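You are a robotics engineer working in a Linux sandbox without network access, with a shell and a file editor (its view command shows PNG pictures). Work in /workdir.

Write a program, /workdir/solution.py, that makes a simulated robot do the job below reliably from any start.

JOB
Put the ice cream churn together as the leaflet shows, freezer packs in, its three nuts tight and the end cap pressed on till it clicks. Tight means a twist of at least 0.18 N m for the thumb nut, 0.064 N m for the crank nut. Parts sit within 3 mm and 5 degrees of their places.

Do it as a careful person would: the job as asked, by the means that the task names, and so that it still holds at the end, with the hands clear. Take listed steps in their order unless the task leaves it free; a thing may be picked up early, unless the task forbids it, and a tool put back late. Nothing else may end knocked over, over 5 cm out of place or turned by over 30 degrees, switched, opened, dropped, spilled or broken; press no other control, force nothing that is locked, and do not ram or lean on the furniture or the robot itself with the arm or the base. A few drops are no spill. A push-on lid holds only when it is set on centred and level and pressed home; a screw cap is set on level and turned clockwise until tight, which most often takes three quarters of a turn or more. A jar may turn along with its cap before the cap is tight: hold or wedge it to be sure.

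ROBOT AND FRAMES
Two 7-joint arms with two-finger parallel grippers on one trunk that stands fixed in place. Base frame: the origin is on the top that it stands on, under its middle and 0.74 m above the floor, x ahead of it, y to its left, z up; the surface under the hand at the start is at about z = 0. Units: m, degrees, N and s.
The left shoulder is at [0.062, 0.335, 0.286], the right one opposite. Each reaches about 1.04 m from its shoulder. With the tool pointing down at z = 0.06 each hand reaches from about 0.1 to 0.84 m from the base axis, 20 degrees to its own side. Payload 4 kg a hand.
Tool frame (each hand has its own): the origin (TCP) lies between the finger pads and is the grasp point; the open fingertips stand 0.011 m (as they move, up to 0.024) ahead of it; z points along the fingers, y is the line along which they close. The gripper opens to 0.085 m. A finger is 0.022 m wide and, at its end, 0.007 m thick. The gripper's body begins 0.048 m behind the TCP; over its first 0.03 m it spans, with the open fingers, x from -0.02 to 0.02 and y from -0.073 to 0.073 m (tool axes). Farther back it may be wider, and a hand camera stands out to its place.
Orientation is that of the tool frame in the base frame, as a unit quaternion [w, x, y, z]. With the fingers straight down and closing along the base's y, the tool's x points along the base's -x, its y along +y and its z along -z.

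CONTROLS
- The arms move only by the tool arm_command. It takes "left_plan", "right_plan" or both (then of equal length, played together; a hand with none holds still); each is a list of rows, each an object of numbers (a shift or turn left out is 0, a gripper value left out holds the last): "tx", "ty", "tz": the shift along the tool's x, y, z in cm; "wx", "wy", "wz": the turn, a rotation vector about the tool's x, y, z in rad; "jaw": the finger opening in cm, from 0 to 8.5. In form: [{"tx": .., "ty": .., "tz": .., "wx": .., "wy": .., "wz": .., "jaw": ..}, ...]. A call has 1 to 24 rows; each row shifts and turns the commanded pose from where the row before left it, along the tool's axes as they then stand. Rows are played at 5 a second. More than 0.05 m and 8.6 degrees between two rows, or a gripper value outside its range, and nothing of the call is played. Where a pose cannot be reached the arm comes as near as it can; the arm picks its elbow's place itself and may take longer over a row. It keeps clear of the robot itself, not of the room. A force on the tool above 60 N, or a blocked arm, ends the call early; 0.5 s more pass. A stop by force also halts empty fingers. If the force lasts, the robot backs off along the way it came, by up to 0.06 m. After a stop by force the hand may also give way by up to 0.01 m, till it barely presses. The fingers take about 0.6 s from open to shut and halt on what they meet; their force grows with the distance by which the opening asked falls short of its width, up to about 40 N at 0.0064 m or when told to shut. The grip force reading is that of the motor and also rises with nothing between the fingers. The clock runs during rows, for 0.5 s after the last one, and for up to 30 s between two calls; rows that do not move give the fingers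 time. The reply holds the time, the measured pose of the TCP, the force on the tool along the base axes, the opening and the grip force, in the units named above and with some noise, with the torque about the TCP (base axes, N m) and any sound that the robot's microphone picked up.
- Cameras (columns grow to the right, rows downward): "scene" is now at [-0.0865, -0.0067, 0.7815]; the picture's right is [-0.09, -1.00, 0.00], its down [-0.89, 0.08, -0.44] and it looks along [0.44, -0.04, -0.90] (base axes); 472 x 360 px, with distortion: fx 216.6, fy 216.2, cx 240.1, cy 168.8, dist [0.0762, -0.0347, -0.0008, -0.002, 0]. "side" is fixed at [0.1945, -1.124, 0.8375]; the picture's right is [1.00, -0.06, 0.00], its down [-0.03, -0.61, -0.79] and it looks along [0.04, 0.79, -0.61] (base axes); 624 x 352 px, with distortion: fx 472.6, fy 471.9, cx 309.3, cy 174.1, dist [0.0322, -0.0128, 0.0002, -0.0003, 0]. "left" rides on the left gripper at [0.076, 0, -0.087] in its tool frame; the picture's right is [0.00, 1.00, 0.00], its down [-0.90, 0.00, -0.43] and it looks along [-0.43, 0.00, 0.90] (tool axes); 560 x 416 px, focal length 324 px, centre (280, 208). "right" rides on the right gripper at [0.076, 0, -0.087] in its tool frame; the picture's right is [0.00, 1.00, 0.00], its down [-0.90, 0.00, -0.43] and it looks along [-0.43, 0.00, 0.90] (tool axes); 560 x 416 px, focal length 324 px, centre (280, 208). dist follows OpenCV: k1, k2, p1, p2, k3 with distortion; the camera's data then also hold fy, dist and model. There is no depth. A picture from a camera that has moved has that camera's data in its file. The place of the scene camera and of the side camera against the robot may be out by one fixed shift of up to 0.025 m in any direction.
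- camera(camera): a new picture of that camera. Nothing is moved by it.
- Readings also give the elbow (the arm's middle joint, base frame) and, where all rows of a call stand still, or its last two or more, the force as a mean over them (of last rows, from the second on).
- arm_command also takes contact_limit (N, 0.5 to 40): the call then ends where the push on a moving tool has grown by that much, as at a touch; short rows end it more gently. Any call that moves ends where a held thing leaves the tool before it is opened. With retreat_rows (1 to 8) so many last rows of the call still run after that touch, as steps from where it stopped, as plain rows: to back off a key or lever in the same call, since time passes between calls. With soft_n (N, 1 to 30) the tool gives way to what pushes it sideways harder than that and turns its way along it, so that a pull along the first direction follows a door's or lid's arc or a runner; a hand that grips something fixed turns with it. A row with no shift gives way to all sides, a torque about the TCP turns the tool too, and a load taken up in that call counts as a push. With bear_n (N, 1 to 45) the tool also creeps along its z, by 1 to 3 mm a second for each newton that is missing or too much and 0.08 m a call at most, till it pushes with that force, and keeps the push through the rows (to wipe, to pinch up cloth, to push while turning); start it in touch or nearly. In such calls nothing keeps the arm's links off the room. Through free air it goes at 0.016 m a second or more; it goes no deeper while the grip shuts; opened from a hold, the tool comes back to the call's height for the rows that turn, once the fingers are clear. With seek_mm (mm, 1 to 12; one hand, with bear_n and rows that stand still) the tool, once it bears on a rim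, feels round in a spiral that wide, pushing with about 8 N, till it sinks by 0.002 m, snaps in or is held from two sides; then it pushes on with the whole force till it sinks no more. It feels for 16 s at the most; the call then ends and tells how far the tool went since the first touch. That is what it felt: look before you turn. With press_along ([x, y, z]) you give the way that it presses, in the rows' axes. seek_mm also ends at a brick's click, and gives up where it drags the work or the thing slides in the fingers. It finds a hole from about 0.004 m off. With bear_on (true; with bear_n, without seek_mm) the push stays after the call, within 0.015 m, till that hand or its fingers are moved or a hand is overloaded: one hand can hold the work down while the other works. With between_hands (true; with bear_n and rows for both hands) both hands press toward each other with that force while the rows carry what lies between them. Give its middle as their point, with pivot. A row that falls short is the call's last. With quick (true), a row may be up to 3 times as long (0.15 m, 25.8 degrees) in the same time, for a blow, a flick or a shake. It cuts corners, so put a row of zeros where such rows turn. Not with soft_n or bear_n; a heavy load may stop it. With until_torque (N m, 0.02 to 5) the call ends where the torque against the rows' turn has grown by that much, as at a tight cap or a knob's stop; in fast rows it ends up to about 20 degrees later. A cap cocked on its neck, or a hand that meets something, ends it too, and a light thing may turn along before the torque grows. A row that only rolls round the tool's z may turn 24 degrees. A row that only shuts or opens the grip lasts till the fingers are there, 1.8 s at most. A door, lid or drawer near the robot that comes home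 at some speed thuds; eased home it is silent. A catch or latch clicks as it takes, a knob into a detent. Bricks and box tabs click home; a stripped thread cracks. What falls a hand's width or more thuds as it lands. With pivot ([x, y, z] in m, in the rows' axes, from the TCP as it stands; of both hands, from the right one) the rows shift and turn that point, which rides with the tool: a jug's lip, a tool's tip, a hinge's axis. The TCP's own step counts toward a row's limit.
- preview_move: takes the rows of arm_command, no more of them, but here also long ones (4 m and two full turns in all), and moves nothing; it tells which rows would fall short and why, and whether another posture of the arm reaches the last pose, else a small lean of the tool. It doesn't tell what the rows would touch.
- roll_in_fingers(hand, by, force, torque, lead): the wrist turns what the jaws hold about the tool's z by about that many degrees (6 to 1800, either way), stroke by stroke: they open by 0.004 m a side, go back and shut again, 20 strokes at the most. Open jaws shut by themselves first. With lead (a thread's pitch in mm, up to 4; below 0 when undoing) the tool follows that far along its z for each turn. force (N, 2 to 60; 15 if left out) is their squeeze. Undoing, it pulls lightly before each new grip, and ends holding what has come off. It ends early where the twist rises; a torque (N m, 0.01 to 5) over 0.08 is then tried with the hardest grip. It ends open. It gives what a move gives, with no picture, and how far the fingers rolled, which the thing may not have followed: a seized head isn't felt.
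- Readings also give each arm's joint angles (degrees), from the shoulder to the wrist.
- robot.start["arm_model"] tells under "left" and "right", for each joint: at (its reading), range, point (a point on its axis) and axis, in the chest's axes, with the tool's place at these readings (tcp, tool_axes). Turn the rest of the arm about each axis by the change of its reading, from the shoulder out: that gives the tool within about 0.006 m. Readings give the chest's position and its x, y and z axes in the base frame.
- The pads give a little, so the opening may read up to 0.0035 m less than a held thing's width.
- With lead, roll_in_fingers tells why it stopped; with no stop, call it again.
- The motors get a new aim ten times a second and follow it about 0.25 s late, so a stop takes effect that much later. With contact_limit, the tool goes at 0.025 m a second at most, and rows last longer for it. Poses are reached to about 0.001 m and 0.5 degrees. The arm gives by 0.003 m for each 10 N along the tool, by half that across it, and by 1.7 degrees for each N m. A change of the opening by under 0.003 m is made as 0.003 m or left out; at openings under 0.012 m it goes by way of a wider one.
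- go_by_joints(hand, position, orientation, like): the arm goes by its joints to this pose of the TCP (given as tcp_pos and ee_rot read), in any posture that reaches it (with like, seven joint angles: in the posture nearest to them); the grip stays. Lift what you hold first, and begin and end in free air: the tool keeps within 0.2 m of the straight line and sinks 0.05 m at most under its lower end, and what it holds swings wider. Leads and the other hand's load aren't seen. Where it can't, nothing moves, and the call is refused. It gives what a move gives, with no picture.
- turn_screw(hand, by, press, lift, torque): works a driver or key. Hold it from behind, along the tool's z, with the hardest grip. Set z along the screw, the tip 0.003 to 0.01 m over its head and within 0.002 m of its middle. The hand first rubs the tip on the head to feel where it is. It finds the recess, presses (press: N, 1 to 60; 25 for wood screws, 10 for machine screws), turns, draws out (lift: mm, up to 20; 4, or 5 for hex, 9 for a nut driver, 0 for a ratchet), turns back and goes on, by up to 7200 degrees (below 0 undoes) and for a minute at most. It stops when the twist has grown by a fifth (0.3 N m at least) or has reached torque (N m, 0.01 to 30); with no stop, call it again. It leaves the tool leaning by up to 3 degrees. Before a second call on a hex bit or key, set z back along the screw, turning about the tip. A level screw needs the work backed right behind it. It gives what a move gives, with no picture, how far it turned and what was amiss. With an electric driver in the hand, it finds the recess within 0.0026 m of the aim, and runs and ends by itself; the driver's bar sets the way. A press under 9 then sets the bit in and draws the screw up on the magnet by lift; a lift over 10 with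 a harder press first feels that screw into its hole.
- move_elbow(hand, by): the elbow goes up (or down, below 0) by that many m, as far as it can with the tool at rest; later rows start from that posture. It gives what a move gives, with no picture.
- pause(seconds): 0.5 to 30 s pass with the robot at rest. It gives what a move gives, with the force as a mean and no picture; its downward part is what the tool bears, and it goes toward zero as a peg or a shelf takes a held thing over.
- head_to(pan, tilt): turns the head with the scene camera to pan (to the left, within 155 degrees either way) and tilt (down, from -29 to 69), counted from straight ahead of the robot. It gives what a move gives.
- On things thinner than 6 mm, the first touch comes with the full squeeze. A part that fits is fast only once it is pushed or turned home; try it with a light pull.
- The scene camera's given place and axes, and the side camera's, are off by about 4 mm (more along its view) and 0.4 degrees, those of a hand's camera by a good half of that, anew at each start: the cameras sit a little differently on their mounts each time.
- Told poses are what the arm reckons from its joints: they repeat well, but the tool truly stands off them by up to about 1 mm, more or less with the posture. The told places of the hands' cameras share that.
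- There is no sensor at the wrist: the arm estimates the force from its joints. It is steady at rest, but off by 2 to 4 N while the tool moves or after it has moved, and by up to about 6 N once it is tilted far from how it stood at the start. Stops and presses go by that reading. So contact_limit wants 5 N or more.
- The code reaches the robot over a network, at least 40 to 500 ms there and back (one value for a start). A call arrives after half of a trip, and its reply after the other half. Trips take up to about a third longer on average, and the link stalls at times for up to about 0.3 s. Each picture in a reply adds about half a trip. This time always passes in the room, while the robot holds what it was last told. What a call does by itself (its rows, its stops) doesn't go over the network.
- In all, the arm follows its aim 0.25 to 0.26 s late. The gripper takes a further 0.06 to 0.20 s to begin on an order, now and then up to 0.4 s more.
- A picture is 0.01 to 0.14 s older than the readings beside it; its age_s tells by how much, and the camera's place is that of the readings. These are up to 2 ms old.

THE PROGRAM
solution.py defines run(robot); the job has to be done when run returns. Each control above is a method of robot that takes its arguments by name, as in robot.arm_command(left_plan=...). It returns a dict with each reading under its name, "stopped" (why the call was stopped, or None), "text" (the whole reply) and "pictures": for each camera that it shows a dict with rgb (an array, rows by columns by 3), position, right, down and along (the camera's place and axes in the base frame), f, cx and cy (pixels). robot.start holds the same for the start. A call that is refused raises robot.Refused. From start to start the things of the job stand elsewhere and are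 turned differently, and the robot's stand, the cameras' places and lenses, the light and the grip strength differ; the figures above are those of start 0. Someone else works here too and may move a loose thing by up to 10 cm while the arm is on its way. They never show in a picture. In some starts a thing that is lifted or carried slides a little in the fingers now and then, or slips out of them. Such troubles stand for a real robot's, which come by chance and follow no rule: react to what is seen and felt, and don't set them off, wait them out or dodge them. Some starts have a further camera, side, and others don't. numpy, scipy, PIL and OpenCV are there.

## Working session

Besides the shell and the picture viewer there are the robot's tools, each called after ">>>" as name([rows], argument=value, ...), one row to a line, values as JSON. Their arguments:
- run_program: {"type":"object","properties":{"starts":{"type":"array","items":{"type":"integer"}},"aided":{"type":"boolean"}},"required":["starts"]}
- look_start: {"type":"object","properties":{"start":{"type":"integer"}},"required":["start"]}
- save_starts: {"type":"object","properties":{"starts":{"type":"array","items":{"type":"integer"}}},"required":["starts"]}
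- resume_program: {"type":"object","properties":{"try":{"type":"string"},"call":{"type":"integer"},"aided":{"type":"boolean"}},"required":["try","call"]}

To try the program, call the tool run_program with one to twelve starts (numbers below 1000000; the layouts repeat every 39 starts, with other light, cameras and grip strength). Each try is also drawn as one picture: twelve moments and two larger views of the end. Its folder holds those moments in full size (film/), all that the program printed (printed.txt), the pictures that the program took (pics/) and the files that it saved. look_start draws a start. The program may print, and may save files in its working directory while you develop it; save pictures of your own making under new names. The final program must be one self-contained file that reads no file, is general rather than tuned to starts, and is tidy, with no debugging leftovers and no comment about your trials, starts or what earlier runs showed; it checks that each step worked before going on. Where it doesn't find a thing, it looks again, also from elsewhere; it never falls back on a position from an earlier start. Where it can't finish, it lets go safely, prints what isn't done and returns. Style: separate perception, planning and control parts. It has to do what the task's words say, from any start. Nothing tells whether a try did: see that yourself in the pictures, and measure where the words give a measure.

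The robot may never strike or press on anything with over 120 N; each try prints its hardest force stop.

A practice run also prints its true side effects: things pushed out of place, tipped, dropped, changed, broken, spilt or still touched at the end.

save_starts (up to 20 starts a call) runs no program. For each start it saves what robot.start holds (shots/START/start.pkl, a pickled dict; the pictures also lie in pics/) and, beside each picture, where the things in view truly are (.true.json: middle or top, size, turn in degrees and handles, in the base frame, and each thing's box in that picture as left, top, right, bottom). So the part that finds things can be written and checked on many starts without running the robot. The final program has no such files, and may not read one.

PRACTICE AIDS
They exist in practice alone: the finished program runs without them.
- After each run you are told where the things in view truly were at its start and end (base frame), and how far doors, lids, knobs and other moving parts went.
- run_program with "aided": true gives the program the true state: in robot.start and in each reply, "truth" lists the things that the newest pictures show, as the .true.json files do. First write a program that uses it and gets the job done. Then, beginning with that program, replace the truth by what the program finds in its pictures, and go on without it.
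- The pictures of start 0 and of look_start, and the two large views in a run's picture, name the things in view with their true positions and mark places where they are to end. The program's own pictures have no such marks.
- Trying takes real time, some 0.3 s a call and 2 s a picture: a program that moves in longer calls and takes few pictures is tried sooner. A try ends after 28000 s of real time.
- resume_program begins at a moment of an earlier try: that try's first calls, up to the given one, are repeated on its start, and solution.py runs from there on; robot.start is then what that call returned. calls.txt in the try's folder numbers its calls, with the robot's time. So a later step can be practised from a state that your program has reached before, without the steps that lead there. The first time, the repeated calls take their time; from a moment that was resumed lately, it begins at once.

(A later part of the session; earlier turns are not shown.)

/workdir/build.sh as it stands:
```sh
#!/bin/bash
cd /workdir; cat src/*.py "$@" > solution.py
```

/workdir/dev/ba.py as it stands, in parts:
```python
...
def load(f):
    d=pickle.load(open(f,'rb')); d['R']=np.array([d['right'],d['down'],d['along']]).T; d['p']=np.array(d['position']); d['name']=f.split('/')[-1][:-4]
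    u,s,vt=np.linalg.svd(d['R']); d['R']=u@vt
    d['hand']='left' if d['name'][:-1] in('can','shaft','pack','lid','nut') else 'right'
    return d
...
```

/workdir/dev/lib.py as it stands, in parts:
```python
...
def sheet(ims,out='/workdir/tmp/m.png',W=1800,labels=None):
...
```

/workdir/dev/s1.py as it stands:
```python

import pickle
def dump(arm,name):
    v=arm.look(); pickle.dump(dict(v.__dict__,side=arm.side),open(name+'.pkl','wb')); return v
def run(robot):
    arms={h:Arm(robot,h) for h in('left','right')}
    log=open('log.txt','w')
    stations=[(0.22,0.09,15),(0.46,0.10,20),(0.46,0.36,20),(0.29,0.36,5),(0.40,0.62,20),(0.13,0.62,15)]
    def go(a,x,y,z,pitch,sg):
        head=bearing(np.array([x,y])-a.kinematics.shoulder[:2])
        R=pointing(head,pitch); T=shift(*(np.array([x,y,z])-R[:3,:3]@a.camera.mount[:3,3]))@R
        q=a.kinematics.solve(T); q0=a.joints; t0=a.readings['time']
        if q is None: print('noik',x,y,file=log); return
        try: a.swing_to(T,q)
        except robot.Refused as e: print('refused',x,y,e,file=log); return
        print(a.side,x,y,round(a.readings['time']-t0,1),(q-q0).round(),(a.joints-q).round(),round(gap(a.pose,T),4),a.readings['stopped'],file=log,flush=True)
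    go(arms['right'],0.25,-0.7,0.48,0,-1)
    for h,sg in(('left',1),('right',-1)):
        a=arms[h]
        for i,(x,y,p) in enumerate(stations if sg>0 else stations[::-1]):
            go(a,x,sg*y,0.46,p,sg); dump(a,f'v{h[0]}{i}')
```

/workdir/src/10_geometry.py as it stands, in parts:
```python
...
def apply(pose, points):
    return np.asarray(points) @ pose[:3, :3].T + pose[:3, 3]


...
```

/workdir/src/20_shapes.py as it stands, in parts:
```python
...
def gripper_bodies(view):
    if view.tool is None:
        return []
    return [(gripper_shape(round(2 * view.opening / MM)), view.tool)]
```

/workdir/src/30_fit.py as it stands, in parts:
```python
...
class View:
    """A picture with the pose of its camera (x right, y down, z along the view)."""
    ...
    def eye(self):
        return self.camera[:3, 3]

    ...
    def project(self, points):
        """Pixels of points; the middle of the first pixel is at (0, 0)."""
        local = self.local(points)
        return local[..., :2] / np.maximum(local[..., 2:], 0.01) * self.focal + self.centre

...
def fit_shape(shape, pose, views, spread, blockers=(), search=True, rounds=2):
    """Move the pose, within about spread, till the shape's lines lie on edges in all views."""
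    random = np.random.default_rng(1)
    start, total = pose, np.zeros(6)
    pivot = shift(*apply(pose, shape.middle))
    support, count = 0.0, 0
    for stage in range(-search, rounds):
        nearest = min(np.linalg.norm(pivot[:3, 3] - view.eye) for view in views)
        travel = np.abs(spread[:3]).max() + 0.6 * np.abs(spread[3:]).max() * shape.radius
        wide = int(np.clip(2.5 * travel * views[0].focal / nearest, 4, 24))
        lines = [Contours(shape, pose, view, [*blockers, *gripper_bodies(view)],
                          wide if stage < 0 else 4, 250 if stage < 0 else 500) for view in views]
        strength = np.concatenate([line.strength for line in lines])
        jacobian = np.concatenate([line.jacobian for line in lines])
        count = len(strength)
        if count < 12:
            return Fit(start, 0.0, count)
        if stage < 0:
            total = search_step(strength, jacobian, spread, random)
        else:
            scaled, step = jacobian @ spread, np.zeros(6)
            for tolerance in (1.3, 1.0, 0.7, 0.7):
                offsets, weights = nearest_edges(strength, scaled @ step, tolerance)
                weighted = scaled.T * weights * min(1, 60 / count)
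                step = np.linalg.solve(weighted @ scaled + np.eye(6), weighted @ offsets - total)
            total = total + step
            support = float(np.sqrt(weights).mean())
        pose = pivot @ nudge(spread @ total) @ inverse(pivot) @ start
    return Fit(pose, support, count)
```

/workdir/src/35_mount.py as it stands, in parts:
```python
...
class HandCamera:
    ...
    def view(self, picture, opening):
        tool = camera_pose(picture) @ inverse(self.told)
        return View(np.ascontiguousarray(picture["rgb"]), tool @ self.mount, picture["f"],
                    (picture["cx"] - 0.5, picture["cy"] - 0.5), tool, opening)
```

View /workdir/tmp/m.png

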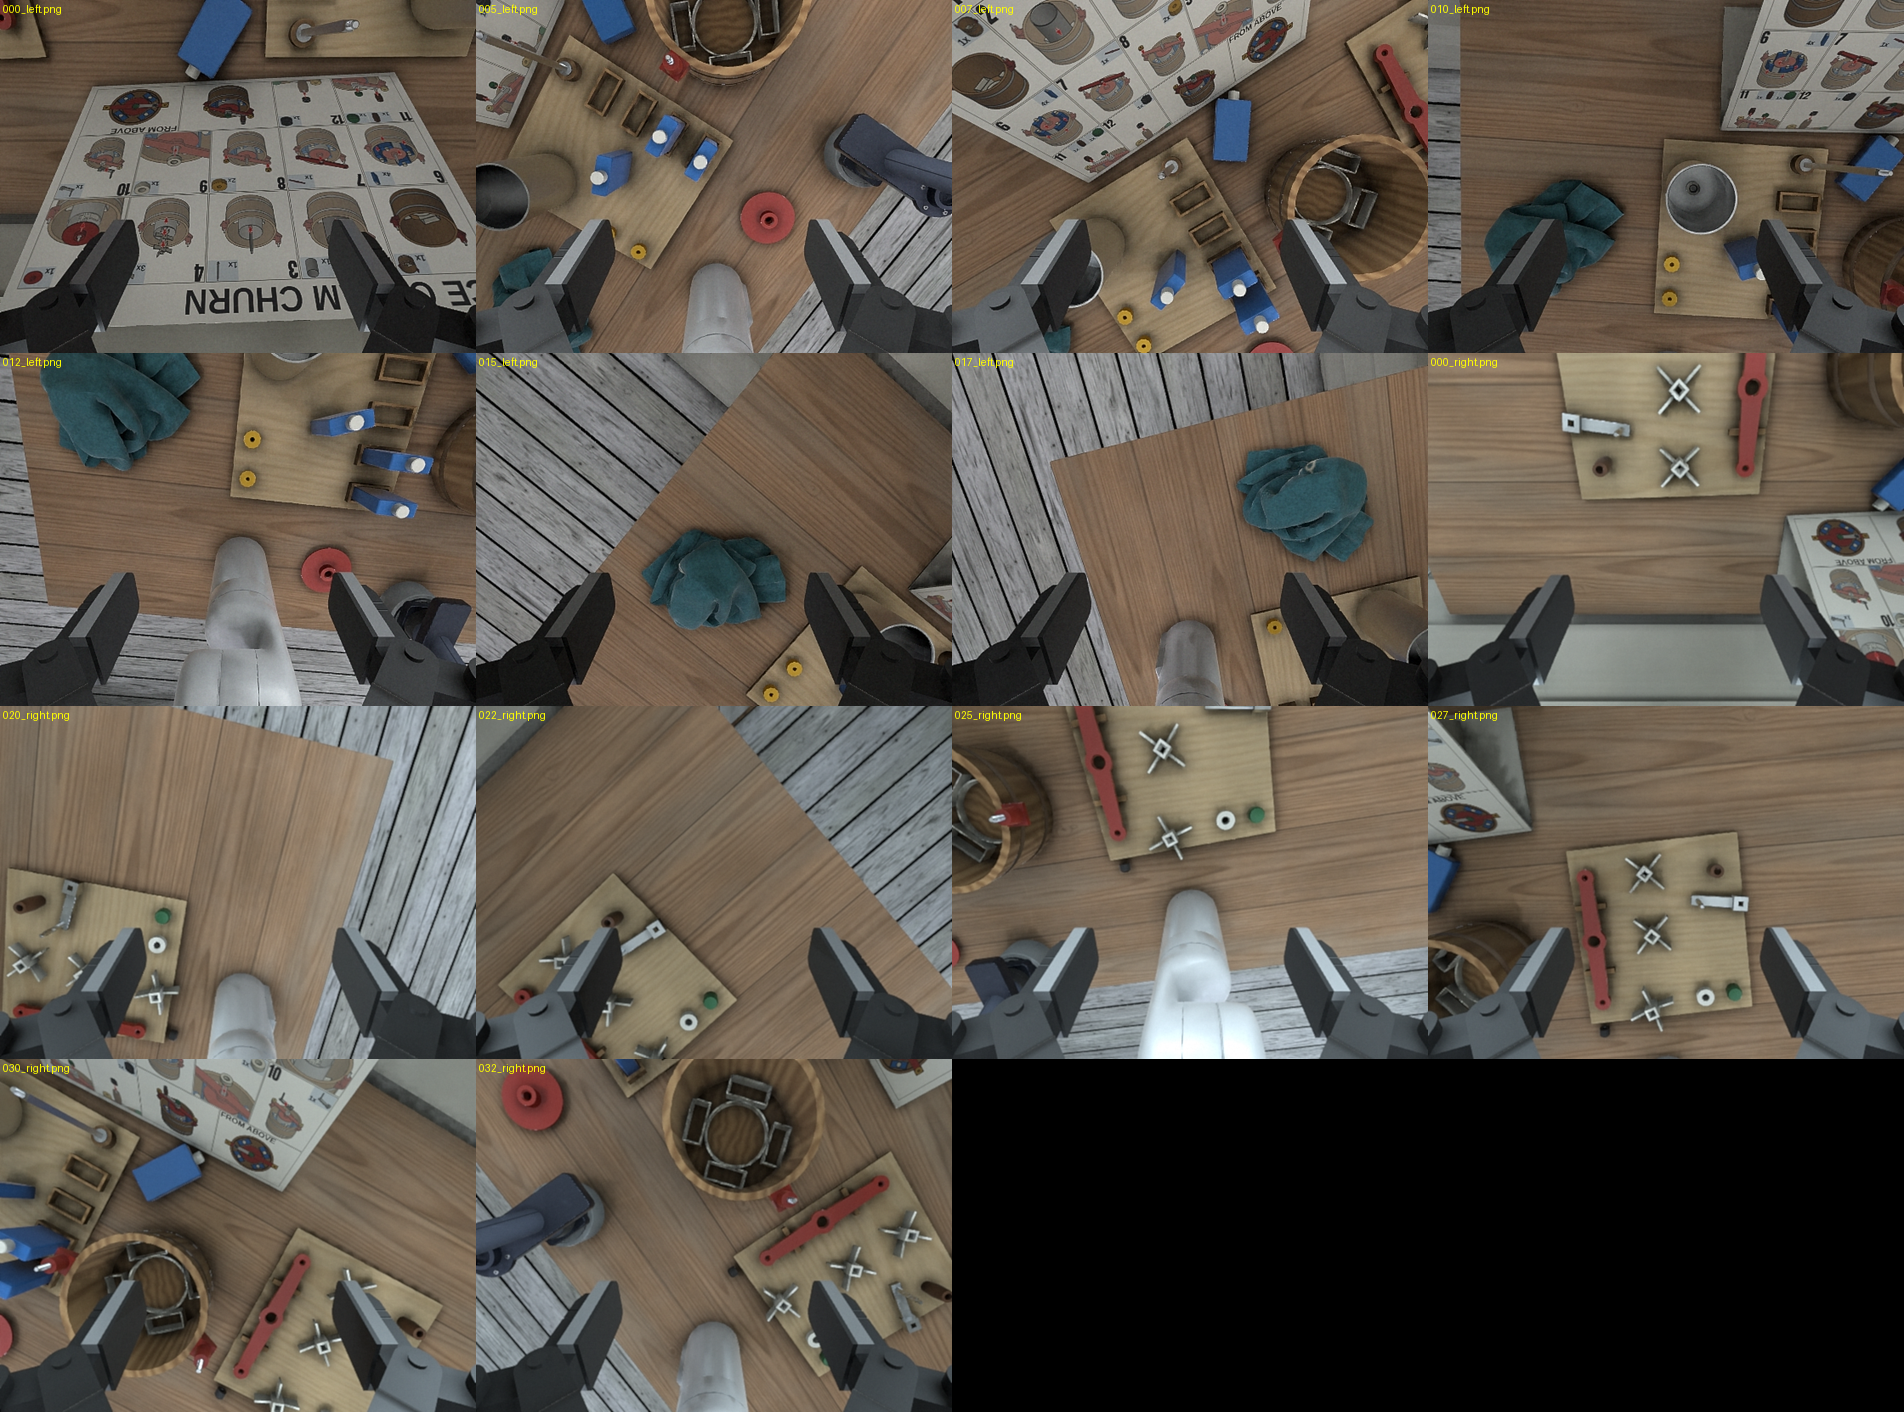

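```bash
cd /workdir; sed -i 's/stations=\[.*/stations=[(0.23,0.10,15),(0.42,0.10,20),(0.44,0.33,20),(0.28,0.30,5),(0.37,0.53,18),(0.17,0.55,8)]/' dev/s1.py; sed -i 's/nearest = min(np.linalg.norm(pivot\[:3, 3\] - view.eye) for view in views)/nearest = max(min(np.linalg.norm(pivot[:3, 3] - view.eye) for view in views), 0.05)/' src/30_fit.py; ./build.sh dev/s1.py
```

```text
(no output)
```

>>> run_program(starts=[0,1,5,7,9,12,16,19,21,24,30,38])

```text
start 0: the program ran to its end; ended at 45 s after 25 calls; force stops 0; side effects: none; picture: runs/010_start0/film.png
truly, at the start (base frame, m): churn tub middle [0.268, -0.034, 0.084], turned 13.0 degrees; cream can middle [0.406, 0.334, 0.067], turned -37.0 degrees; dasher shaft middle [0.462, 0.15, 0.101], turned -90.0 degrees; paddle middle [0.25, -0.304, 0.022], turned -46.0 degrees; paddle middle [0.35, -0.306, 0.022], turned -46.0 degrees; paddle middle [0.479, -0.32, 0.022], turned 144.0 degrees; can lid middle [0.096, 0.175, 0.011], turned -76.0 degrees; freezer pack middle [0.22, 0.15, 0.063], turned -90.0 degrees; freezer pack middle [0.393, 0.223, 0.063], turned 39.0 degrees; freezer pack middle [0.314, 0.192, 0.063], turned -105.0 degrees; freezer pack middle [0.482, 0.071, 0.055], turned 110.0 degrees; bridge middle [0.353, -0.211, 0.022], turned -1.0 degrees; bushing middle [0.233, -0.378, 0.017], turned -91.0 degrees; crank middle [0.327, -0.393, 0.04], turned -1.0 degrees; crank grip middle [0.435, -0.425, 0.031], turned 34.0 degrees; thumb nut middle [0.183, 0.318, 0.011], turned 58.0 degrees
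truly, at the end (base frame, m): churn tub middle [0.268, -0.034, 0.084], turned 13.0 degrees; cream can middle [0.406, 0.334, 0.067], turned -37.0 degrees; dasher shaft middle [0.462, 0.15, 0.101], turned -90.0 degrees; paddle middle [0.25, -0.304, 0.022], turned -46.0 degrees; paddle middle [0.35, -0.306, 0.022], turned -46.0 degrees; paddle middle [0.479, -0.32, 0.022], turned 144.0 degrees; can lid middle [0.096, 0.175, 0.011], turned -76.0 degrees; freezer pack middle [0.22, 0.15, 0.063], turned -90.0 degrees; freezer pack middle [0.393, 0.223, 0.063], turned 39.0 degrees; freezer pack middle [0.314, 0.192, 0.063], turned -105.0 degrees; freezer pack middle [0.482, 0.071, 0.055], turned 110.0 degrees; bridge middle [0.353, -0.211, 0.022], turned -1.0 degrees; bushing middle [0.233, -0.378, 0.017], turned -91.0 degrees; crank middle [0.327, -0.393, 0.04], turned -1.0 degrees; crank grip middle [0.435, -0.425, 0.031], turned 34.0 degrees; thumb nut middle [0.183, 0.318, 0.011], turned 58.0 degrees

start 1: the program ran to its end; ended at 44 s after 25 calls; force stops 0; side effects: none; picture: runs/010_start1/film.png
truly, at the start (base frame, m): churn tub middle [0.278, 0.102, 0.084], turned -89.0 degrees; cream can middle [0.466, 0.427, 0.067], turned 151.0 degrees; dasher shaft middle [0.462, 0.3, 0.101], turned -90.0 degrees; paddle middle [0.24, -0.16, 0.022], turned -45.0 degrees; paddle middle [0.34, -0.16, 0.022], turned -45.0 degrees; paddle middle [0.44, -0.16, 0.022], turned -45.0 degrees; can lid middle [0.28, 0.41, 0.019], turned -90.0 degrees; freezer pack middle [0.22, 0.3, 0.063], turned -90.0 degrees; freezer pack middle [0.28, 0.3, 0.063], turned -90.0 degrees; freezer pack middle [0.34, 0.3, 0.063], turned -90.0 degrees; freezer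 pack middle [0.327, 0.492, 0.063], turned -166.0 degrees; bridge middle [0.34, -0.065, 0.022], turned 0.0 degrees; bushing middle [0.225, -0.235, 0.017], turned -90.0 degrees; crank middle [0.312, -0.326, 0.038], turned -22.0 degrees; crank grip middle [0.469, -0.286, 0.031], turned -90.0 degrees; thumb nut middle [0.09, 0.441, 0.007], turned 93.0 degrees
truly, at the end (base frame, m): churn tub middle [0.278, 0.102, 0.084], turned -89.0 degrees; cream can middle [0.466, 0.427, 0.067], turned 151.0 degrees; dasher shaft middle [0.462, 0.3, 0.101], turned -90.0 degrees; paddle middle [0.24, -0.16, 0.022], turned -45.0 degrees; paddle middle [0.34, -0.16, 0.022], turned -45.0 degrees; paddle middle [0.44, -0.16, 0.022], turned -45.0 degrees; can lid middle [0.28, 0.41, 0.019], turned -90.0 degrees; freezer pack middle [0.22, 0.3, 0.063], turned -90.0 degrees; freezer pack middle [0.28, 0.3, 0.063], turned -90.0 degrees; freezer pack middle [0.34, 0.3, 0.063], turned -90.0 degrees; freezer pack middle [0.327, 0.492, 0.063], turned -166.0 degrees; bridge middle [0.34, -0.065, 0.022], turned 0.0 degrees; bushing middle [0.225, -0.235, 0.017], turned -90.0 degrees; crank middle [0.312, -0.326, 0.038], turned -22.0 degrees; crank grip middle [0.469, -0.286, 0.031], turned -90.0 degrees; thumb nut middle [0.09, 0.441, 0.007], turned 93.0 degrees

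start 5: the program ran to its end; ended at 42 s after 25 calls; force stops 0; side effects: none; picture: runs/010_start5/film.png
truly, at the start (base frame, m): churn tub middle [0.28, 0.158, 0.084], turned -93.0 degrees; cream can middle [0.452, 0.465, 0.067], turned 164.0 degrees; dasher shaft middle [0.462, 0.35, 0.101], turned -90.0 degrees; paddle middle [0.181, -0.16, 0.021], turned -106.0 degrees; paddle middle [0.315, -0.101, 0.022], turned -135.0 degrees; paddle middle [0.487, -0.132, 0.022], turned -118.0 degrees; can lid middle [0.06, 0.506, 0.011], turned -99.0 degrees; freezer pack middle [0.147, 0.279, 0.011], turned -19.0 degrees; freezer pack middle [0.482, 0.275, 0.055], turned -87.0 degrees; freezer pack middle [0.34, 0.35, 0.063], turned -90.0 degrees; freezer pack middle [0.409, 0.27, 0.055], turned -97.0 degrees; bridge middle [0.34, -0.015, 0.022], turned 0.0 degrees; bushing middle [0.361, -0.288, 0.012], turned -125.0 degrees; crank middle [0.319, -0.197, 0.04], turned 0.0 degrees; crank grip middle [0.44, -0.225, 0.031], turned 149.0 degrees; thumb nut middle [0.225, 0.55, 0.015], turned -90.0 degrees
truly, at the end (base frame, m): churn tub middle [0.28, 0.158, 0.084], turned -93.0 degrees; cream can middle [0.452, 0.465, 0.067], turned 164.0 degrees; dasher shaft middle [0.462, 0.35, 0.101], turned -90.0 degrees; paddle middle [0.181, -0.16, 0.021], turned -106.0 degrees; paddle middle [0.315, -0.101, 0.022], turned -135.0 degrees; paddle middle [0.487, -0.132, 0.022], turned -118.0 degrees; can lid middle [0.06, 0.506, 0.011], turned -99.0 degrees; freezer pack middle [0.147, 0.279, 0.011], turned -19.0 degrees; freezer pack middle [0.482, 0.275, 0.055], turned -87.0 degrees; freezer pack middle [0.34, 0.35, 0.063], turned -90.0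 degrees; freezer pack middle [0.409, 0.27, 0.055], turned -97.0 degrees; bridge middle [0.34, -0.015, 0.022], turned 0.0 degrees; bushing middle [0.361, -0.288, 0.012], turned -125.0 degrees; crank middle [0.319, -0.197, 0.04], turned 0.0 degrees; crank grip middle [0.44, -0.225, 0.031], turned 149.0 degrees; thumb nut middle [0.225, 0.55, 0.015], turned -90.0 degrees

start 7: the program ran to its end; ended at 41 s after 25 calls; force stops 0; side effects: none; picture: runs/010_start7/film.png
truly, at the start (base frame, m): churn tub middle [0.289, 0.11, 0.084], turned -90.0 degrees; cream can middle [0.415, 0.5, 0.067], turned 94.0 degrees; dasher shaft middle [0.462, 0.3, 0.101], turned -90.0 degrees; paddle middle [0.193, -0.154, 0.022], turned -40.0 degrees; paddle middle [0.349, -0.148, 0.022], turned -157.0 degrees; paddle middle [0.445, -0.312, 0.022], turned -27.0 degrees; can lid middle [0.043, 0.443, 0.011], turned 93.0 degrees; freezer pack middle [0.22, 0.3, 0.063], turned -90.0 degrees; freezer pack middle [0.428, 0.225, 0.055], turned 147.0 degrees; freezer pack middle [0.409, 0.387, 0.063], turned 141.0 degrees; freezer pack middle [0.4, 0.3, 0.063], turned -90.0 degrees; bridge middle [0.34, -0.065, 0.022], turned 0.0 degrees; bushing middle [0.225, -0.235, 0.017], turned -90.0 degrees; crank middle [0.481, -0.202, 0.04], turned -115.0 degrees; crank grip middle [0.341, -0.348, 0.011], turned 178.0 degrees; thumb nut middle [0.225, 0.5, 0.015], turned -90.0 degrees
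truly, at the end (base frame, m): churn tub middle [0.289, 0.11, 0.084], turned -90.0 degrees; cream can middle [0.415, 0.5, 0.067], turned 94.0 degrees; dasher shaft middle [0.462, 0.3, 0.101], turned -90.0 degrees; paddle middle [0.193, -0.154, 0.022], turned -40.0 degrees; paddle middle [0.349, -0.148, 0.022], turned -157.0 degrees; paddle middle [0.445, -0.312, 0.022], turned -27.0 degrees; can lid middle [0.043, 0.443, 0.011], turned 93.0 degrees; freezer pack middle [0.22, 0.3, 0.063], turned -90.0 degrees; freezer pack middle [0.428, 0.225, 0.055], turned 147.0 degrees; freezer pack middle [0.409, 0.387, 0.063], turned 141.0 degrees; freezer pack middle [0.4, 0.3, 0.063], turned -90.0 degrees; bridge middle [0.34, -0.065, 0.022], turned 0.0 degrees; bushing middle [0.225, -0.235, 0.017], turned -90.0 degrees; crank middle [0.481, -0.202, 0.04], turned -115.0 degrees; crank grip middle [0.341, -0.348, 0.011], turned 178.0 degrees; thumb nut middle [0.225, 0.5, 0.015], turned -90.0 degrees

start 9: the program ran to its end; ended at 52 s after 25 calls; force stops 0; side effects: none; picture: runs/010_start9/film.png
truly, at the start (base frame, m): churn tub middle [0.247, -0.052, 0.084], turned 174.0 degrees; cream can middle [0.426, 0.33, 0.067], turned -55.0 degrees; dasher shaft middle [0.462, 0.15, 0.101], turned -90.0 degrees; paddle middle [0.24, -0.31, 0.022], turned -45.0 degrees; paddle middle [0.34, -0.31, 0.022], turned -45.0 degrees; paddle middle [0.465, -0.323, 0.022], turned -25.0 degrees; can lid middle [0.088, 0.211, 0.011], turned 160.0 degrees; freezer pack middle [0.22, 0.15, 0.063], turned -90.0 degrees; freezer pack middle [0.28, 0.15, 0.063], turned -90.0 degrees; freezer pack middle [0.314, 0.236, 0.063], turned -88.0 degrees; freezer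 pack middle [0.472, 0.028, 0.011], turned -2.0 degrees; bridge middle [0.34, -0.215, 0.022], turned 0.0 degrees; bushing middle [0.182, -0.487, 0.014], turned 154.0 degrees; crank middle [0.319, -0.397, 0.04], turned 0.0 degrees; crank grip middle [0.339, -0.463, 0.031], turned -161.0 degrees; thumb nut middle [0.225, 0.35, 0.015], turned -90.0 degrees
truly, at the end (base frame, m): churn tub middle [0.247, -0.052, 0.084], turned 174.0 degrees; cream can middle [0.426, 0.33, 0.067], turned -55.0 degrees; dasher shaft middle [0.462, 0.15, 0.101], turned -90.0 degrees; paddle middle [0.24, -0.31, 0.022], turned -45.0 degrees; paddle middle [0.34, -0.31, 0.022], turned -45.0 degrees; paddle middle [0.465, -0.323, 0.022], turned -25.0 degrees; can lid middle [0.088, 0.211, 0.011], turned 160.0 degrees; freezer pack middle [0.22, 0.15, 0.063], turned -90.0 degrees; freezer pack middle [0.28, 0.15, 0.063], turned -90.0 degrees; freezer pack middle [0.314, 0.236, 0.063], turned -88.0 degrees; freezer pack middle [0.472, 0.028, 0.011], turned -2.0 degrees; bridge middle [0.34, -0.215, 0.022], turned 0.0 degrees; bushing middle [0.182, -0.487, 0.014], turned 154.0 degrees; crank middle [0.319, -0.397, 0.04], turned 0.0 degrees; crank grip middle [0.339, -0.463, 0.031], turned -161.0 degrees; thumb nut middle [0.225, 0.35, 0.015], turned -90.0 degrees

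start 12: the program ran to its end; ended at 44 s after 25 calls; force stops 0; side effects: none; picture: runs/010_start12/film.png
truly, at the start (base frame, m): churn tub middle [0.293, 0.154, 0.084], turned -87.0 degrees; cream can middle [0.489, 0.528, 0.067], turned 11.0 degrees; dasher shaft middle [0.474, 0.358, 0.101], turned -88.0 degrees; paddle middle [0.207, -0.098, 0.022], turned 169.0 degrees; paddle middle [0.372, -0.131, 0.022], turned -14.0 degrees; paddle middle [0.48, -0.126, 0.022], turned -78.0 degrees; can lid middle [0.288, 0.462, 0.019], turned -88.0 degrees; freezer pack middle [0.232, 0.35, 0.063], turned -88.0 degrees; freezer pack middle [0.292, 0.352, 0.063], turned -88.0 degrees; freezer pack middle [0.439, 0.234, 0.055], turned 54.0 degrees; freezer pack middle [0.412, 0.356, 0.063], turned -88.0 degrees; bridge middle [0.34, -0.015, 0.022], turned 0.0 degrees; bushing middle [0.239, -0.2, 0.017], turned 38.0 degrees; crank middle [0.229, -0.251, 0.04], turned -174.0 degrees; crank grip middle [0.478, -0.213, 0.031], turned 87.0 degrees; thumb nut middle [0.043, 0.44, 0.007], turned 46.0 degrees
truly, at the end (base frame, m): churn tub middle [0.293, 0.154, 0.084], turned -87.0 degrees; cream can middle [0.489, 0.528, 0.067], turned 11.0 degrees; dasher shaft middle [0.474, 0.358, 0.101], turned -88.0 degrees; paddle middle [0.207, -0.098, 0.022], turned 169.0 degrees; paddle middle [0.372, -0.131, 0.022], turned -14.0 degrees; paddle middle [0.48, -0.126, 0.022], turned -78.0 degrees; can lid middle [0.288, 0.462, 0.019], turned -88.0 degrees; freezer pack middle [0.232, 0.35, 0.063], turned -88.0 degrees; freezer pack middle [0.292, 0.352, 0.063], turned -88.0 degrees; freezer pack middle [0.439, 0.234, 0.055], turned 54.0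 degrees; freezer pack middle [0.412, 0.356, 0.063], turned -88.0 degrees; bridge middle [0.34, -0.015, 0.022], turned 0.0 degrees; bushing middle [0.239, -0.2, 0.017], turned 38.0 degrees; crank middle [0.229, -0.251, 0.04], turned -174.0 degrees; crank grip middle [0.478, -0.213, 0.031], turned 87.0 degrees; thumb nut middle [0.043, 0.44, 0.007], turned 46.0 degrees

start 16: the program ran to its end; ended at 42 s after 25 calls; force stops 0; side effects: none; picture: runs/010_start16/film.png
truly, at the start (base frame, m): churn tub middle [0.275, 0.255, 0.084], turned 12.0 degrees; cream can middle [0.434, 0.548, 0.067], turned 74.0 degrees; dasher shaft middle [0.462, 0.45, 0.101], turned -90.0 degrees; paddle middle [0.181, -0.026, 0.021], turned -83.0 degrees; paddle middle [0.34, -0.01, 0.022], turned -45.0 degrees; paddle middle [0.489, -0.024, 0.022], turned -140.0 degrees; freezer pack middle [0.22, 0.45, 0.063], turned -90.0 degrees; freezer pack middle [0.28, 0.45, 0.063], turned -90.0 degrees; freezer pack middle [0.34, 0.45, 0.063], turned -90.0 degrees; freezer pack middle [0.429, 0.657, 0.063], turned 89.0 degrees; bridge middle [0.34, 0.085, 0.022], turned 0.0 degrees; bushing middle [0.192, 0.102, 0.017], turned -19.0 degrees; crank middle [0.319, -0.097, 0.04], turned 0.0 degrees; crank grip middle [0.449, -0.112, 0.031], turned -61.0 degrees; thumb nut middle [0.18, 0.642, 0.009], turned 145.0 degrees; thumb nut middle [0.285, 0.65, 0.015], turned -90.0 degrees
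truly, at the end (base frame, m): churn tub middle [0.275, 0.255, 0.084], turned 12.0 degrees; cream can middle [0.434, 0.548, 0.067], turned 74.0 degrees; dasher shaft middle [0.462, 0.45, 0.101], turned -90.0 degrees; paddle middle [0.181, -0.026, 0.021], turned -83.0 degrees; paddle middle [0.34, -0.01, 0.022], turned -45.0 degrees; paddle middle [0.489, -0.024, 0.022], turned -140.0 degrees; can lid middle [0.097, 0.472, 0.011], turned 15.0 degrees; freezer pack middle [0.22, 0.45, 0.063], turned -90.0 degrees; freezer pack middle [0.28, 0.45, 0.063], turned -90.0 degrees; freezer pack middle [0.34, 0.45, 0.063], turned -90.0 degrees; freezer pack middle [0.429, 0.657, 0.063], turned 89.0 degrees; bridge middle [0.34, 0.085, 0.022], turned 0.0 degrees; bushing middle [0.192, 0.102, 0.017], turned -19.0 degrees; crank middle [0.319, -0.097, 0.04], turned 0.0 degrees; crank grip middle [0.449, -0.112, 0.031], turned -61.0 degrees; thumb nut middle [0.18, 0.642, 0.009], turned 145.0 degrees

start 19: the program ran to its end; ended at 46 s after 25 calls; force stops 0; side effects: none; picture: runs/010_start19/film.png
truly, at the start (base frame, m): churn tub middle [0.314, 0.271, 0.084], turned -4.0 degrees; cream can middle [0.412, 0.639, 0.067], turned -133.0 degrees; dasher shaft middle [0.469, 0.453, 0.101], turned -89.0 degrees; paddle middle [0.187, -0.026, 0.022], turned 135.0 degrees; paddle middle [0.315, 0.017, 0.022], turned -44.0 degrees; paddle middle [0.415, 0.019, 0.022], turned -44.0 degrees; can lid middle [0.038, 0.498, 0.011], turned 57.0 degrees; freezer pack middle [0.227, 0.451, 0.063], turned -89.0 degrees; freezer pack middle [0.431, 0.533, 0.063], turned -131.0 degrees; freezer pack middle [0.347, 0.452, 0.063], turned -89.0 degrees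; freezer pack middle [0.334, 0.527, 0.063], turned -128.0 degrees; bridge middle [0.314, 0.112, 0.022], turned 1.0 degrees; bushing middle [0.261, -0.122, 0.017], turned -29.0 degrees; crank middle [0.368, -0.067, 0.04], turned 176.0 degrees; crank grip middle [0.499, -0.096, 0.011], turned -84.0 degrees; thumb nut middle [0.23, 0.651, 0.015], turned -89.0 degrees
truly, at the end (base frame, m): churn tub middle [0.314, 0.271, 0.084], turned -4.0 degrees; cream can middle [0.412, 0.639, 0.067], turned -133.0 degrees; dasher shaft middle [0.469, 0.453, 0.101], turned -89.0 degrees; paddle middle [0.187, -0.026, 0.022], turned 135.0 degrees; paddle middle [0.315, 0.017, 0.022], turned -44.0 degrees; paddle middle [0.415, 0.019, 0.022], turned -44.0 degrees; can lid middle [0.038, 0.498, 0.011], turned 57.0 degrees; freezer pack middle [0.227, 0.451, 0.063], turned -89.0 degrees; freezer pack middle [0.431, 0.533, 0.063], turned -131.0 degrees; freezer pack middle [0.347, 0.452, 0.063], turned -89.0 degrees; freezer pack middle [0.334, 0.527, 0.063], turned -128.0 degrees; bridge middle [0.314, 0.112, 0.022], turned 1.0 degrees; bushing middle [0.261, -0.122, 0.017], turned -29.0 degrees; crank middle [0.368, -0.067, 0.04], turned 176.0 degrees; crank grip middle [0.499, -0.096, 0.011], turned -84.0 degrees; thumb nut middle [0.23, 0.651, 0.015], turned -89.0 degrees

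start 21: the program ran to its end; ended at 44 s after 25 calls; force stops 0; side effects: none; picture: runs/010_start21/film.png
truly, at the start (base frame, m): churn tub middle [0.299, -0.034, 0.084], turned -93.0 degrees; cream can middle [0.501, 0.285, 0.066], turned -2.0 degrees; dasher shaft middle [0.462, 0.15, 0.101], turned -90.0 degrees; paddle middle [0.179, -0.304, 0.02], turned -140.0 degrees; paddle middle [0.399, -0.294, 0.022], turned -90.0 degrees; paddle middle [0.497, -0.361, 0.021], turned -81.0 degrees; can lid middle [0.172, 0.245, 0.017], turned 104.0 degrees; freezer pack middle [0.22, 0.15, 0.063], turned -90.0 degrees; freezer pack middle [0.454, 0.072, 0.055], turned -6.0 degrees; freezer pack middle [0.339, 0.254, 0.063], turned 119.0 degrees; freezer pack middle [0.394, 0.344, 0.063], turned -84.0 degrees; bridge middle [0.34, -0.215, 0.022], turned 0.0 degrees; bushing middle [0.282, -0.33, 0.017], turned -118.0 degrees; crank middle [0.319, -0.397, 0.04], turned 0.0 degrees; crank grip middle [0.197, -0.478, 0.023], turned 126.0 degrees; thumb nut middle [0.225, 0.35, 0.015], turned -90.0 degrees
truly, at the end (base frame, m): churn tub middle [0.299, -0.034, 0.084], turned -93.0 degrees; cream can middle [0.501, 0.285, 0.066], turned -2.0 degrees; dasher shaft middle [0.462, 0.15, 0.101], turned -90.0 degrees; paddle middle [0.179, -0.304, 0.02], turned -140.0 degrees; paddle middle [0.399, -0.294, 0.022], turned -90.0 degrees; paddle middle [0.497, -0.361, 0.021], turned -81.0 degrees; can lid middle [0.172, 0.245, 0.017], turned 104.0 degrees; freezer pack middle [0.22, 0.15, 0.063], turned -90.0 degrees; freezer pack middle [0.454, 0.072, 0.055], turned -6.0 degrees; freezer pack middle [0.339, 0.254, 0.063], turned 119.0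 degrees; freezer pack middle [0.394, 0.344, 0.063], turned -84.0 degrees; bridge middle [0.34, -0.215, 0.022], turned 0.0 degrees; bushing middle [0.282, -0.33, 0.017], turned -118.0 degrees; crank middle [0.319, -0.397, 0.04], turned 0.0 degrees; crank grip middle [0.197, -0.478, 0.023], turned 126.0 degrees; thumb nut middle [0.225, 0.35, 0.015], turned -90.0 degrees

start 24: the program ran to its end; ended at 43 s after 25 calls; force stops 0; side effects: none; picture: runs/010_start24/film.png
truly, at the start (base frame, m): churn tub middle [0.338, 0.258, 0.084], turned -176.0 degrees; cream can middle [0.457, 0.559, 0.067], turned -71.0 degrees; dasher shaft middle [0.447, 0.45, 0.101], turned -87.0 degrees; paddle middle [0.197, -0.01, 0.022], turned 35.0 degrees; paddle middle [0.34, -0.01, 0.022], turned -45.0 degrees; paddle middle [0.46, -0.017, 0.022], turned -111.0 degrees; can lid middle [0.259, 0.549, 0.019], turned -87.0 degrees; freezer pack middle [0.206, 0.435, 0.063], turned -87.0 degrees; freezer pack middle [0.349, 0.537, 0.063], turned -37.0 degrees; freezer pack middle [0.325, 0.443, 0.063], turned -87.0 degrees; freezer pack middle [0.385, 0.446, 0.063], turned -87.0 degrees; bridge middle [0.34, 0.085, 0.022], turned 0.0 degrees; bushing middle [0.173, -0.144, 0.012], turned -98.0 degrees; crank middle [0.264, -0.134, 0.04], turned 98.0 degrees; crank grip middle [0.409, -0.143, 0.031], turned -140.0 degrees; thumb nut middle [0.199, 0.635, 0.015], turned -87.0 degrees
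truly, at the end (base frame, m): churn tub middle [0.338, 0.258, 0.084], turned -176.0 degrees; cream can middle [0.457, 0.559, 0.067], turned -71.0 degrees; dasher shaft middle [0.447, 0.45, 0.101], turned -87.0 degrees; paddle middle [0.197, -0.01, 0.022], turned 35.0 degrees; paddle middle [0.34, -0.01, 0.022], turned -45.0 degrees; paddle middle [0.46, -0.017, 0.022], turned -111.0 degrees; can lid middle [0.259, 0.549, 0.019], turned -87.0 degrees; freezer pack middle [0.206, 0.435, 0.063], turned -87.0 degrees; freezer pack middle [0.349, 0.537, 0.063], turned -37.0 degrees; freezer pack middle [0.325, 0.443, 0.063], turned -87.0 degrees; freezer pack middle [0.385, 0.446, 0.063], turned -87.0 degrees; bridge middle [0.34, 0.085, 0.022], turned 0.0 degrees; bushing middle [0.173, -0.144, 0.012], turned -98.0 degrees; crank middle [0.264, -0.134, 0.04], turned 98.0 degrees; crank grip middle [0.409, -0.143, 0.031], turned -140.0 degrees; thumb nut middle [0.199, 0.635, 0.015], turned -87.0 degrees

start 30: the program ran to its end; ended at 44 s after 25 calls; force stops 0; side effects: none; picture: runs/010_start30/film.png
truly, at the start (base frame, m): churn tub middle [0.275, -0.045, 0.084], turned -91.0 degrees; cream can middle [0.476, 0.348, 0.067], turned -150.0 degrees; dasher shaft middle [0.462, 0.15, 0.101], turned -90.0 degrees; paddle middle [0.185, -0.328, 0.021], turned 58.0 degrees; paddle middle [0.373, -0.303, 0.022], turned 111.0 degrees; paddle middle [0.481, -0.364, 0.022], turned 103.0 degrees; can lid middle [0.28, 0.26, 0.019], turned -90.0 degrees; freezer pack middle [0.117, 0.104, 0.011], turned 104.0 degrees; freezer pack middle [0.28, 0.15, 0.063], turned -90.0 degrees; freezer pack middle [0.451, 0.066, 0.055], turned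 -66.0 degrees; freezer pack middle [0.361, 0.246, 0.063], turned 111.0 degrees; bridge middle [0.34, -0.215, 0.022], turned 0.0 degrees; bushing middle [0.237, -0.445, 0.017], turned -84.0 degrees; crank middle [0.319, -0.397, 0.04], turned 0.0 degrees; crank grip middle [0.53, -0.443, 0.011], turned -95.0 degrees; thumb nut middle [0.18, 0.339, 0.009], turned -10.0 degrees
truly, at the end (base frame, m): churn tub middle [0.275, -0.045, 0.084], turned -91.0 degrees; cream can middle [0.476, 0.348, 0.067], turned -150.0 degrees; dasher shaft middle [0.462, 0.15, 0.101], turned -90.0 degrees; paddle middle [0.185, -0.328, 0.021], turned 58.0 degrees; paddle middle [0.373, -0.303, 0.022], turned 111.0 degrees; paddle middle [0.481, -0.364, 0.022], turned 103.0 degrees; can lid middle [0.28, 0.26, 0.019], turned -90.0 degrees; freezer pack middle [0.117, 0.104, 0.011], turned 104.0 degrees; freezer pack middle [0.28, 0.15, 0.063], turned -90.0 degrees; freezer pack middle [0.451, 0.066, 0.055], turned -66.0 degrees; freezer pack middle [0.361, 0.246, 0.063], turned 111.0 degrees; bridge middle [0.34, -0.215, 0.022], turned 0.0 degrees; bushing middle [0.237, -0.445, 0.017], turned -84.0 degrees; crank middle [0.319, -0.397, 0.04], turned 0.0 degrees; crank grip middle [0.53, -0.443, 0.011], turned -95.0 degrees; thumb nut middle [0.18, 0.339, 0.009], turned -10.0 degrees

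start 38: the program ran to its end; ended at 42 s after 25 calls; force stops 0; side effects: none; picture: runs/010_start38/film.png
truly, at the start (base frame, m): churn tub middle [0.271, -0.042, 0.084], turned -84.0 degrees; cream can middle [0.391, 0.317, 0.067], turned 171.0 degrees; dasher shaft middle [0.461, 0.152, 0.101], turned -88.0 degrees; paddle middle [0.222, -0.32, 0.022], turned 165.0 degrees; paddle middle [0.34, -0.31, 0.022], turned -45.0 degrees; paddle middle [0.51, -0.339, 0.019], turned 134.0 degrees; can lid middle [0.179, 0.24, 0.018], turned -163.0 degrees; freezer pack middle [0.219, 0.145, 0.063], turned -88.0 degrees; freezer pack middle [0.279, 0.147, 0.063], turned -88.0 degrees; freezer pack middle [0.448, 0.024, 0.027], turned 95.0 degrees; freezer pack middle [0.449, 0.217, 0.063], turned 50.0 degrees; bridge middle [0.34, -0.215, 0.022], turned 0.0 degrees; bushing middle [0.404, -0.474, 0.012], turned -132.0 degrees; crank middle [0.319, -0.397, 0.04], turned 0.0 degrees; crank grip middle [0.531, -0.471, 0.011], turned 98.0 degrees; thumb nut middle [0.19, 0.342, 0.015], turned 20.0 degrees
truly, at the end (base frame, m): churn tub middle [0.271, -0.042, 0.084], turned -84.0 degrees; cream can middle [0.391, 0.317, 0.067], turned 171.0 degrees; dasher shaft middle [0.461, 0.152, 0.101], turned -88.0 degrees; paddle middle [0.222, -0.32, 0.022], turned 165.0 degrees; paddle middle [0.34, -0.31, 0.022], turned -45.0 degrees; paddle middle [0.51, -0.339, 0.019], turned 134.0 degrees; can lid middle [0.179, 0.24, 0.018], turned -163.0 degrees; freezer pack middle [0.219, 0.145, 0.063], turned -88.0 degrees; freezer pack middle [0.279, 0.147, 0.063], turned -88.0 degrees; freezer pack middle [0.448, 0.024, 0.027], turned 95.0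 degrees; freezer pack middle [0.449, 0.217, 0.063], turned 50.0 degrees; bridge middle [0.34, -0.215, 0.022], turned 0.0 degrees; bushing middle [0.404, -0.474, 0.012], turned -132.0 degrees; crank middle [0.319, -0.397, 0.04], turned 0.0 degrees; crank grip middle [0.531, -0.471, 0.011], turned 98.0 degrees; thumb nut middle [0.19, 0.342, 0.015], turned 20.0 degrees
```

```bash
cd /workdir; grep -h -E "noik|refused" runs/010_*/log.txt | sort | uniq -c
```

```text
(no output)
```

```bash
cd /workdir/dev; cat >> lib.py <<'E'
def pview(f):
    d=pickle.load(open(f,'rb')); v=View(d['rgb'],d['camera'],d['focal'],d['centre'],d['tool'],d['opening']); v.side=d.get('side'); return v
SURV={int(p.split('start')[1]):p for p in glob.glob('/workdir/runs/009_start*')+glob.glob('/workdir/runs/010_start*')}
def survey(s): return [pview(f) for f in sorted(glob.glob(SURV[s]+'/v??.pkl'))]
ALLT=pickle.load(open('/workdir/tmp/allt.pkl','rb'))
E
cat > t3.py <<'E'
from lib import *
def silh(view,bodies):
    m=np.zeros(view.rgb.shape[:2],np.uint8)
    for sh,pose in bodies:
        for h in sh.hulls: cv2.fillConvexPoly(m,cv2.convexHull(view.project(apply(pose,h)).round().astype(np.int32)),1)
    return m
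def mosaic(vs,res=0.0015,z=0.008,y0=-0.6,y1=0.8):
    xs=np.arange(0.66,-0.08,-res); ys=np.arange(y1,y0,-res)
    P=np.stack(np.broadcast_arrays(xs[:,None],ys[None],z),-1)
    best=np.full(P.shape[:2],9.); out=np.zeros(P.shape,np.uint8)
    for v in vs:
        u=v.project(P).astype(np.float32); m=cv2.dilate(silh(v,gripper_bodies(v)),np.ones((9,9)))
        ok=cv2.remap(1-m,u,None,cv2.INTER_NEAREST)>0
        d=np.linalg.norm(P[...,:2]-v.eye[:2],axis=-1); sel=ok&(d<best); best[sel]=d[sel]
        out[sel]=cv2.remap(v.rgb,u,None,cv2.INTER_LINEAR)[sel]
    return out
if __name__=='__main__':
    S=[int(a) for a in sys.argv[1:]]
    sheet([mosaic(survey(s)) for s in S],W=1900,labels=S)
E
python t3.py 1 7 16 21 29 38
```

```text
(no output)
```

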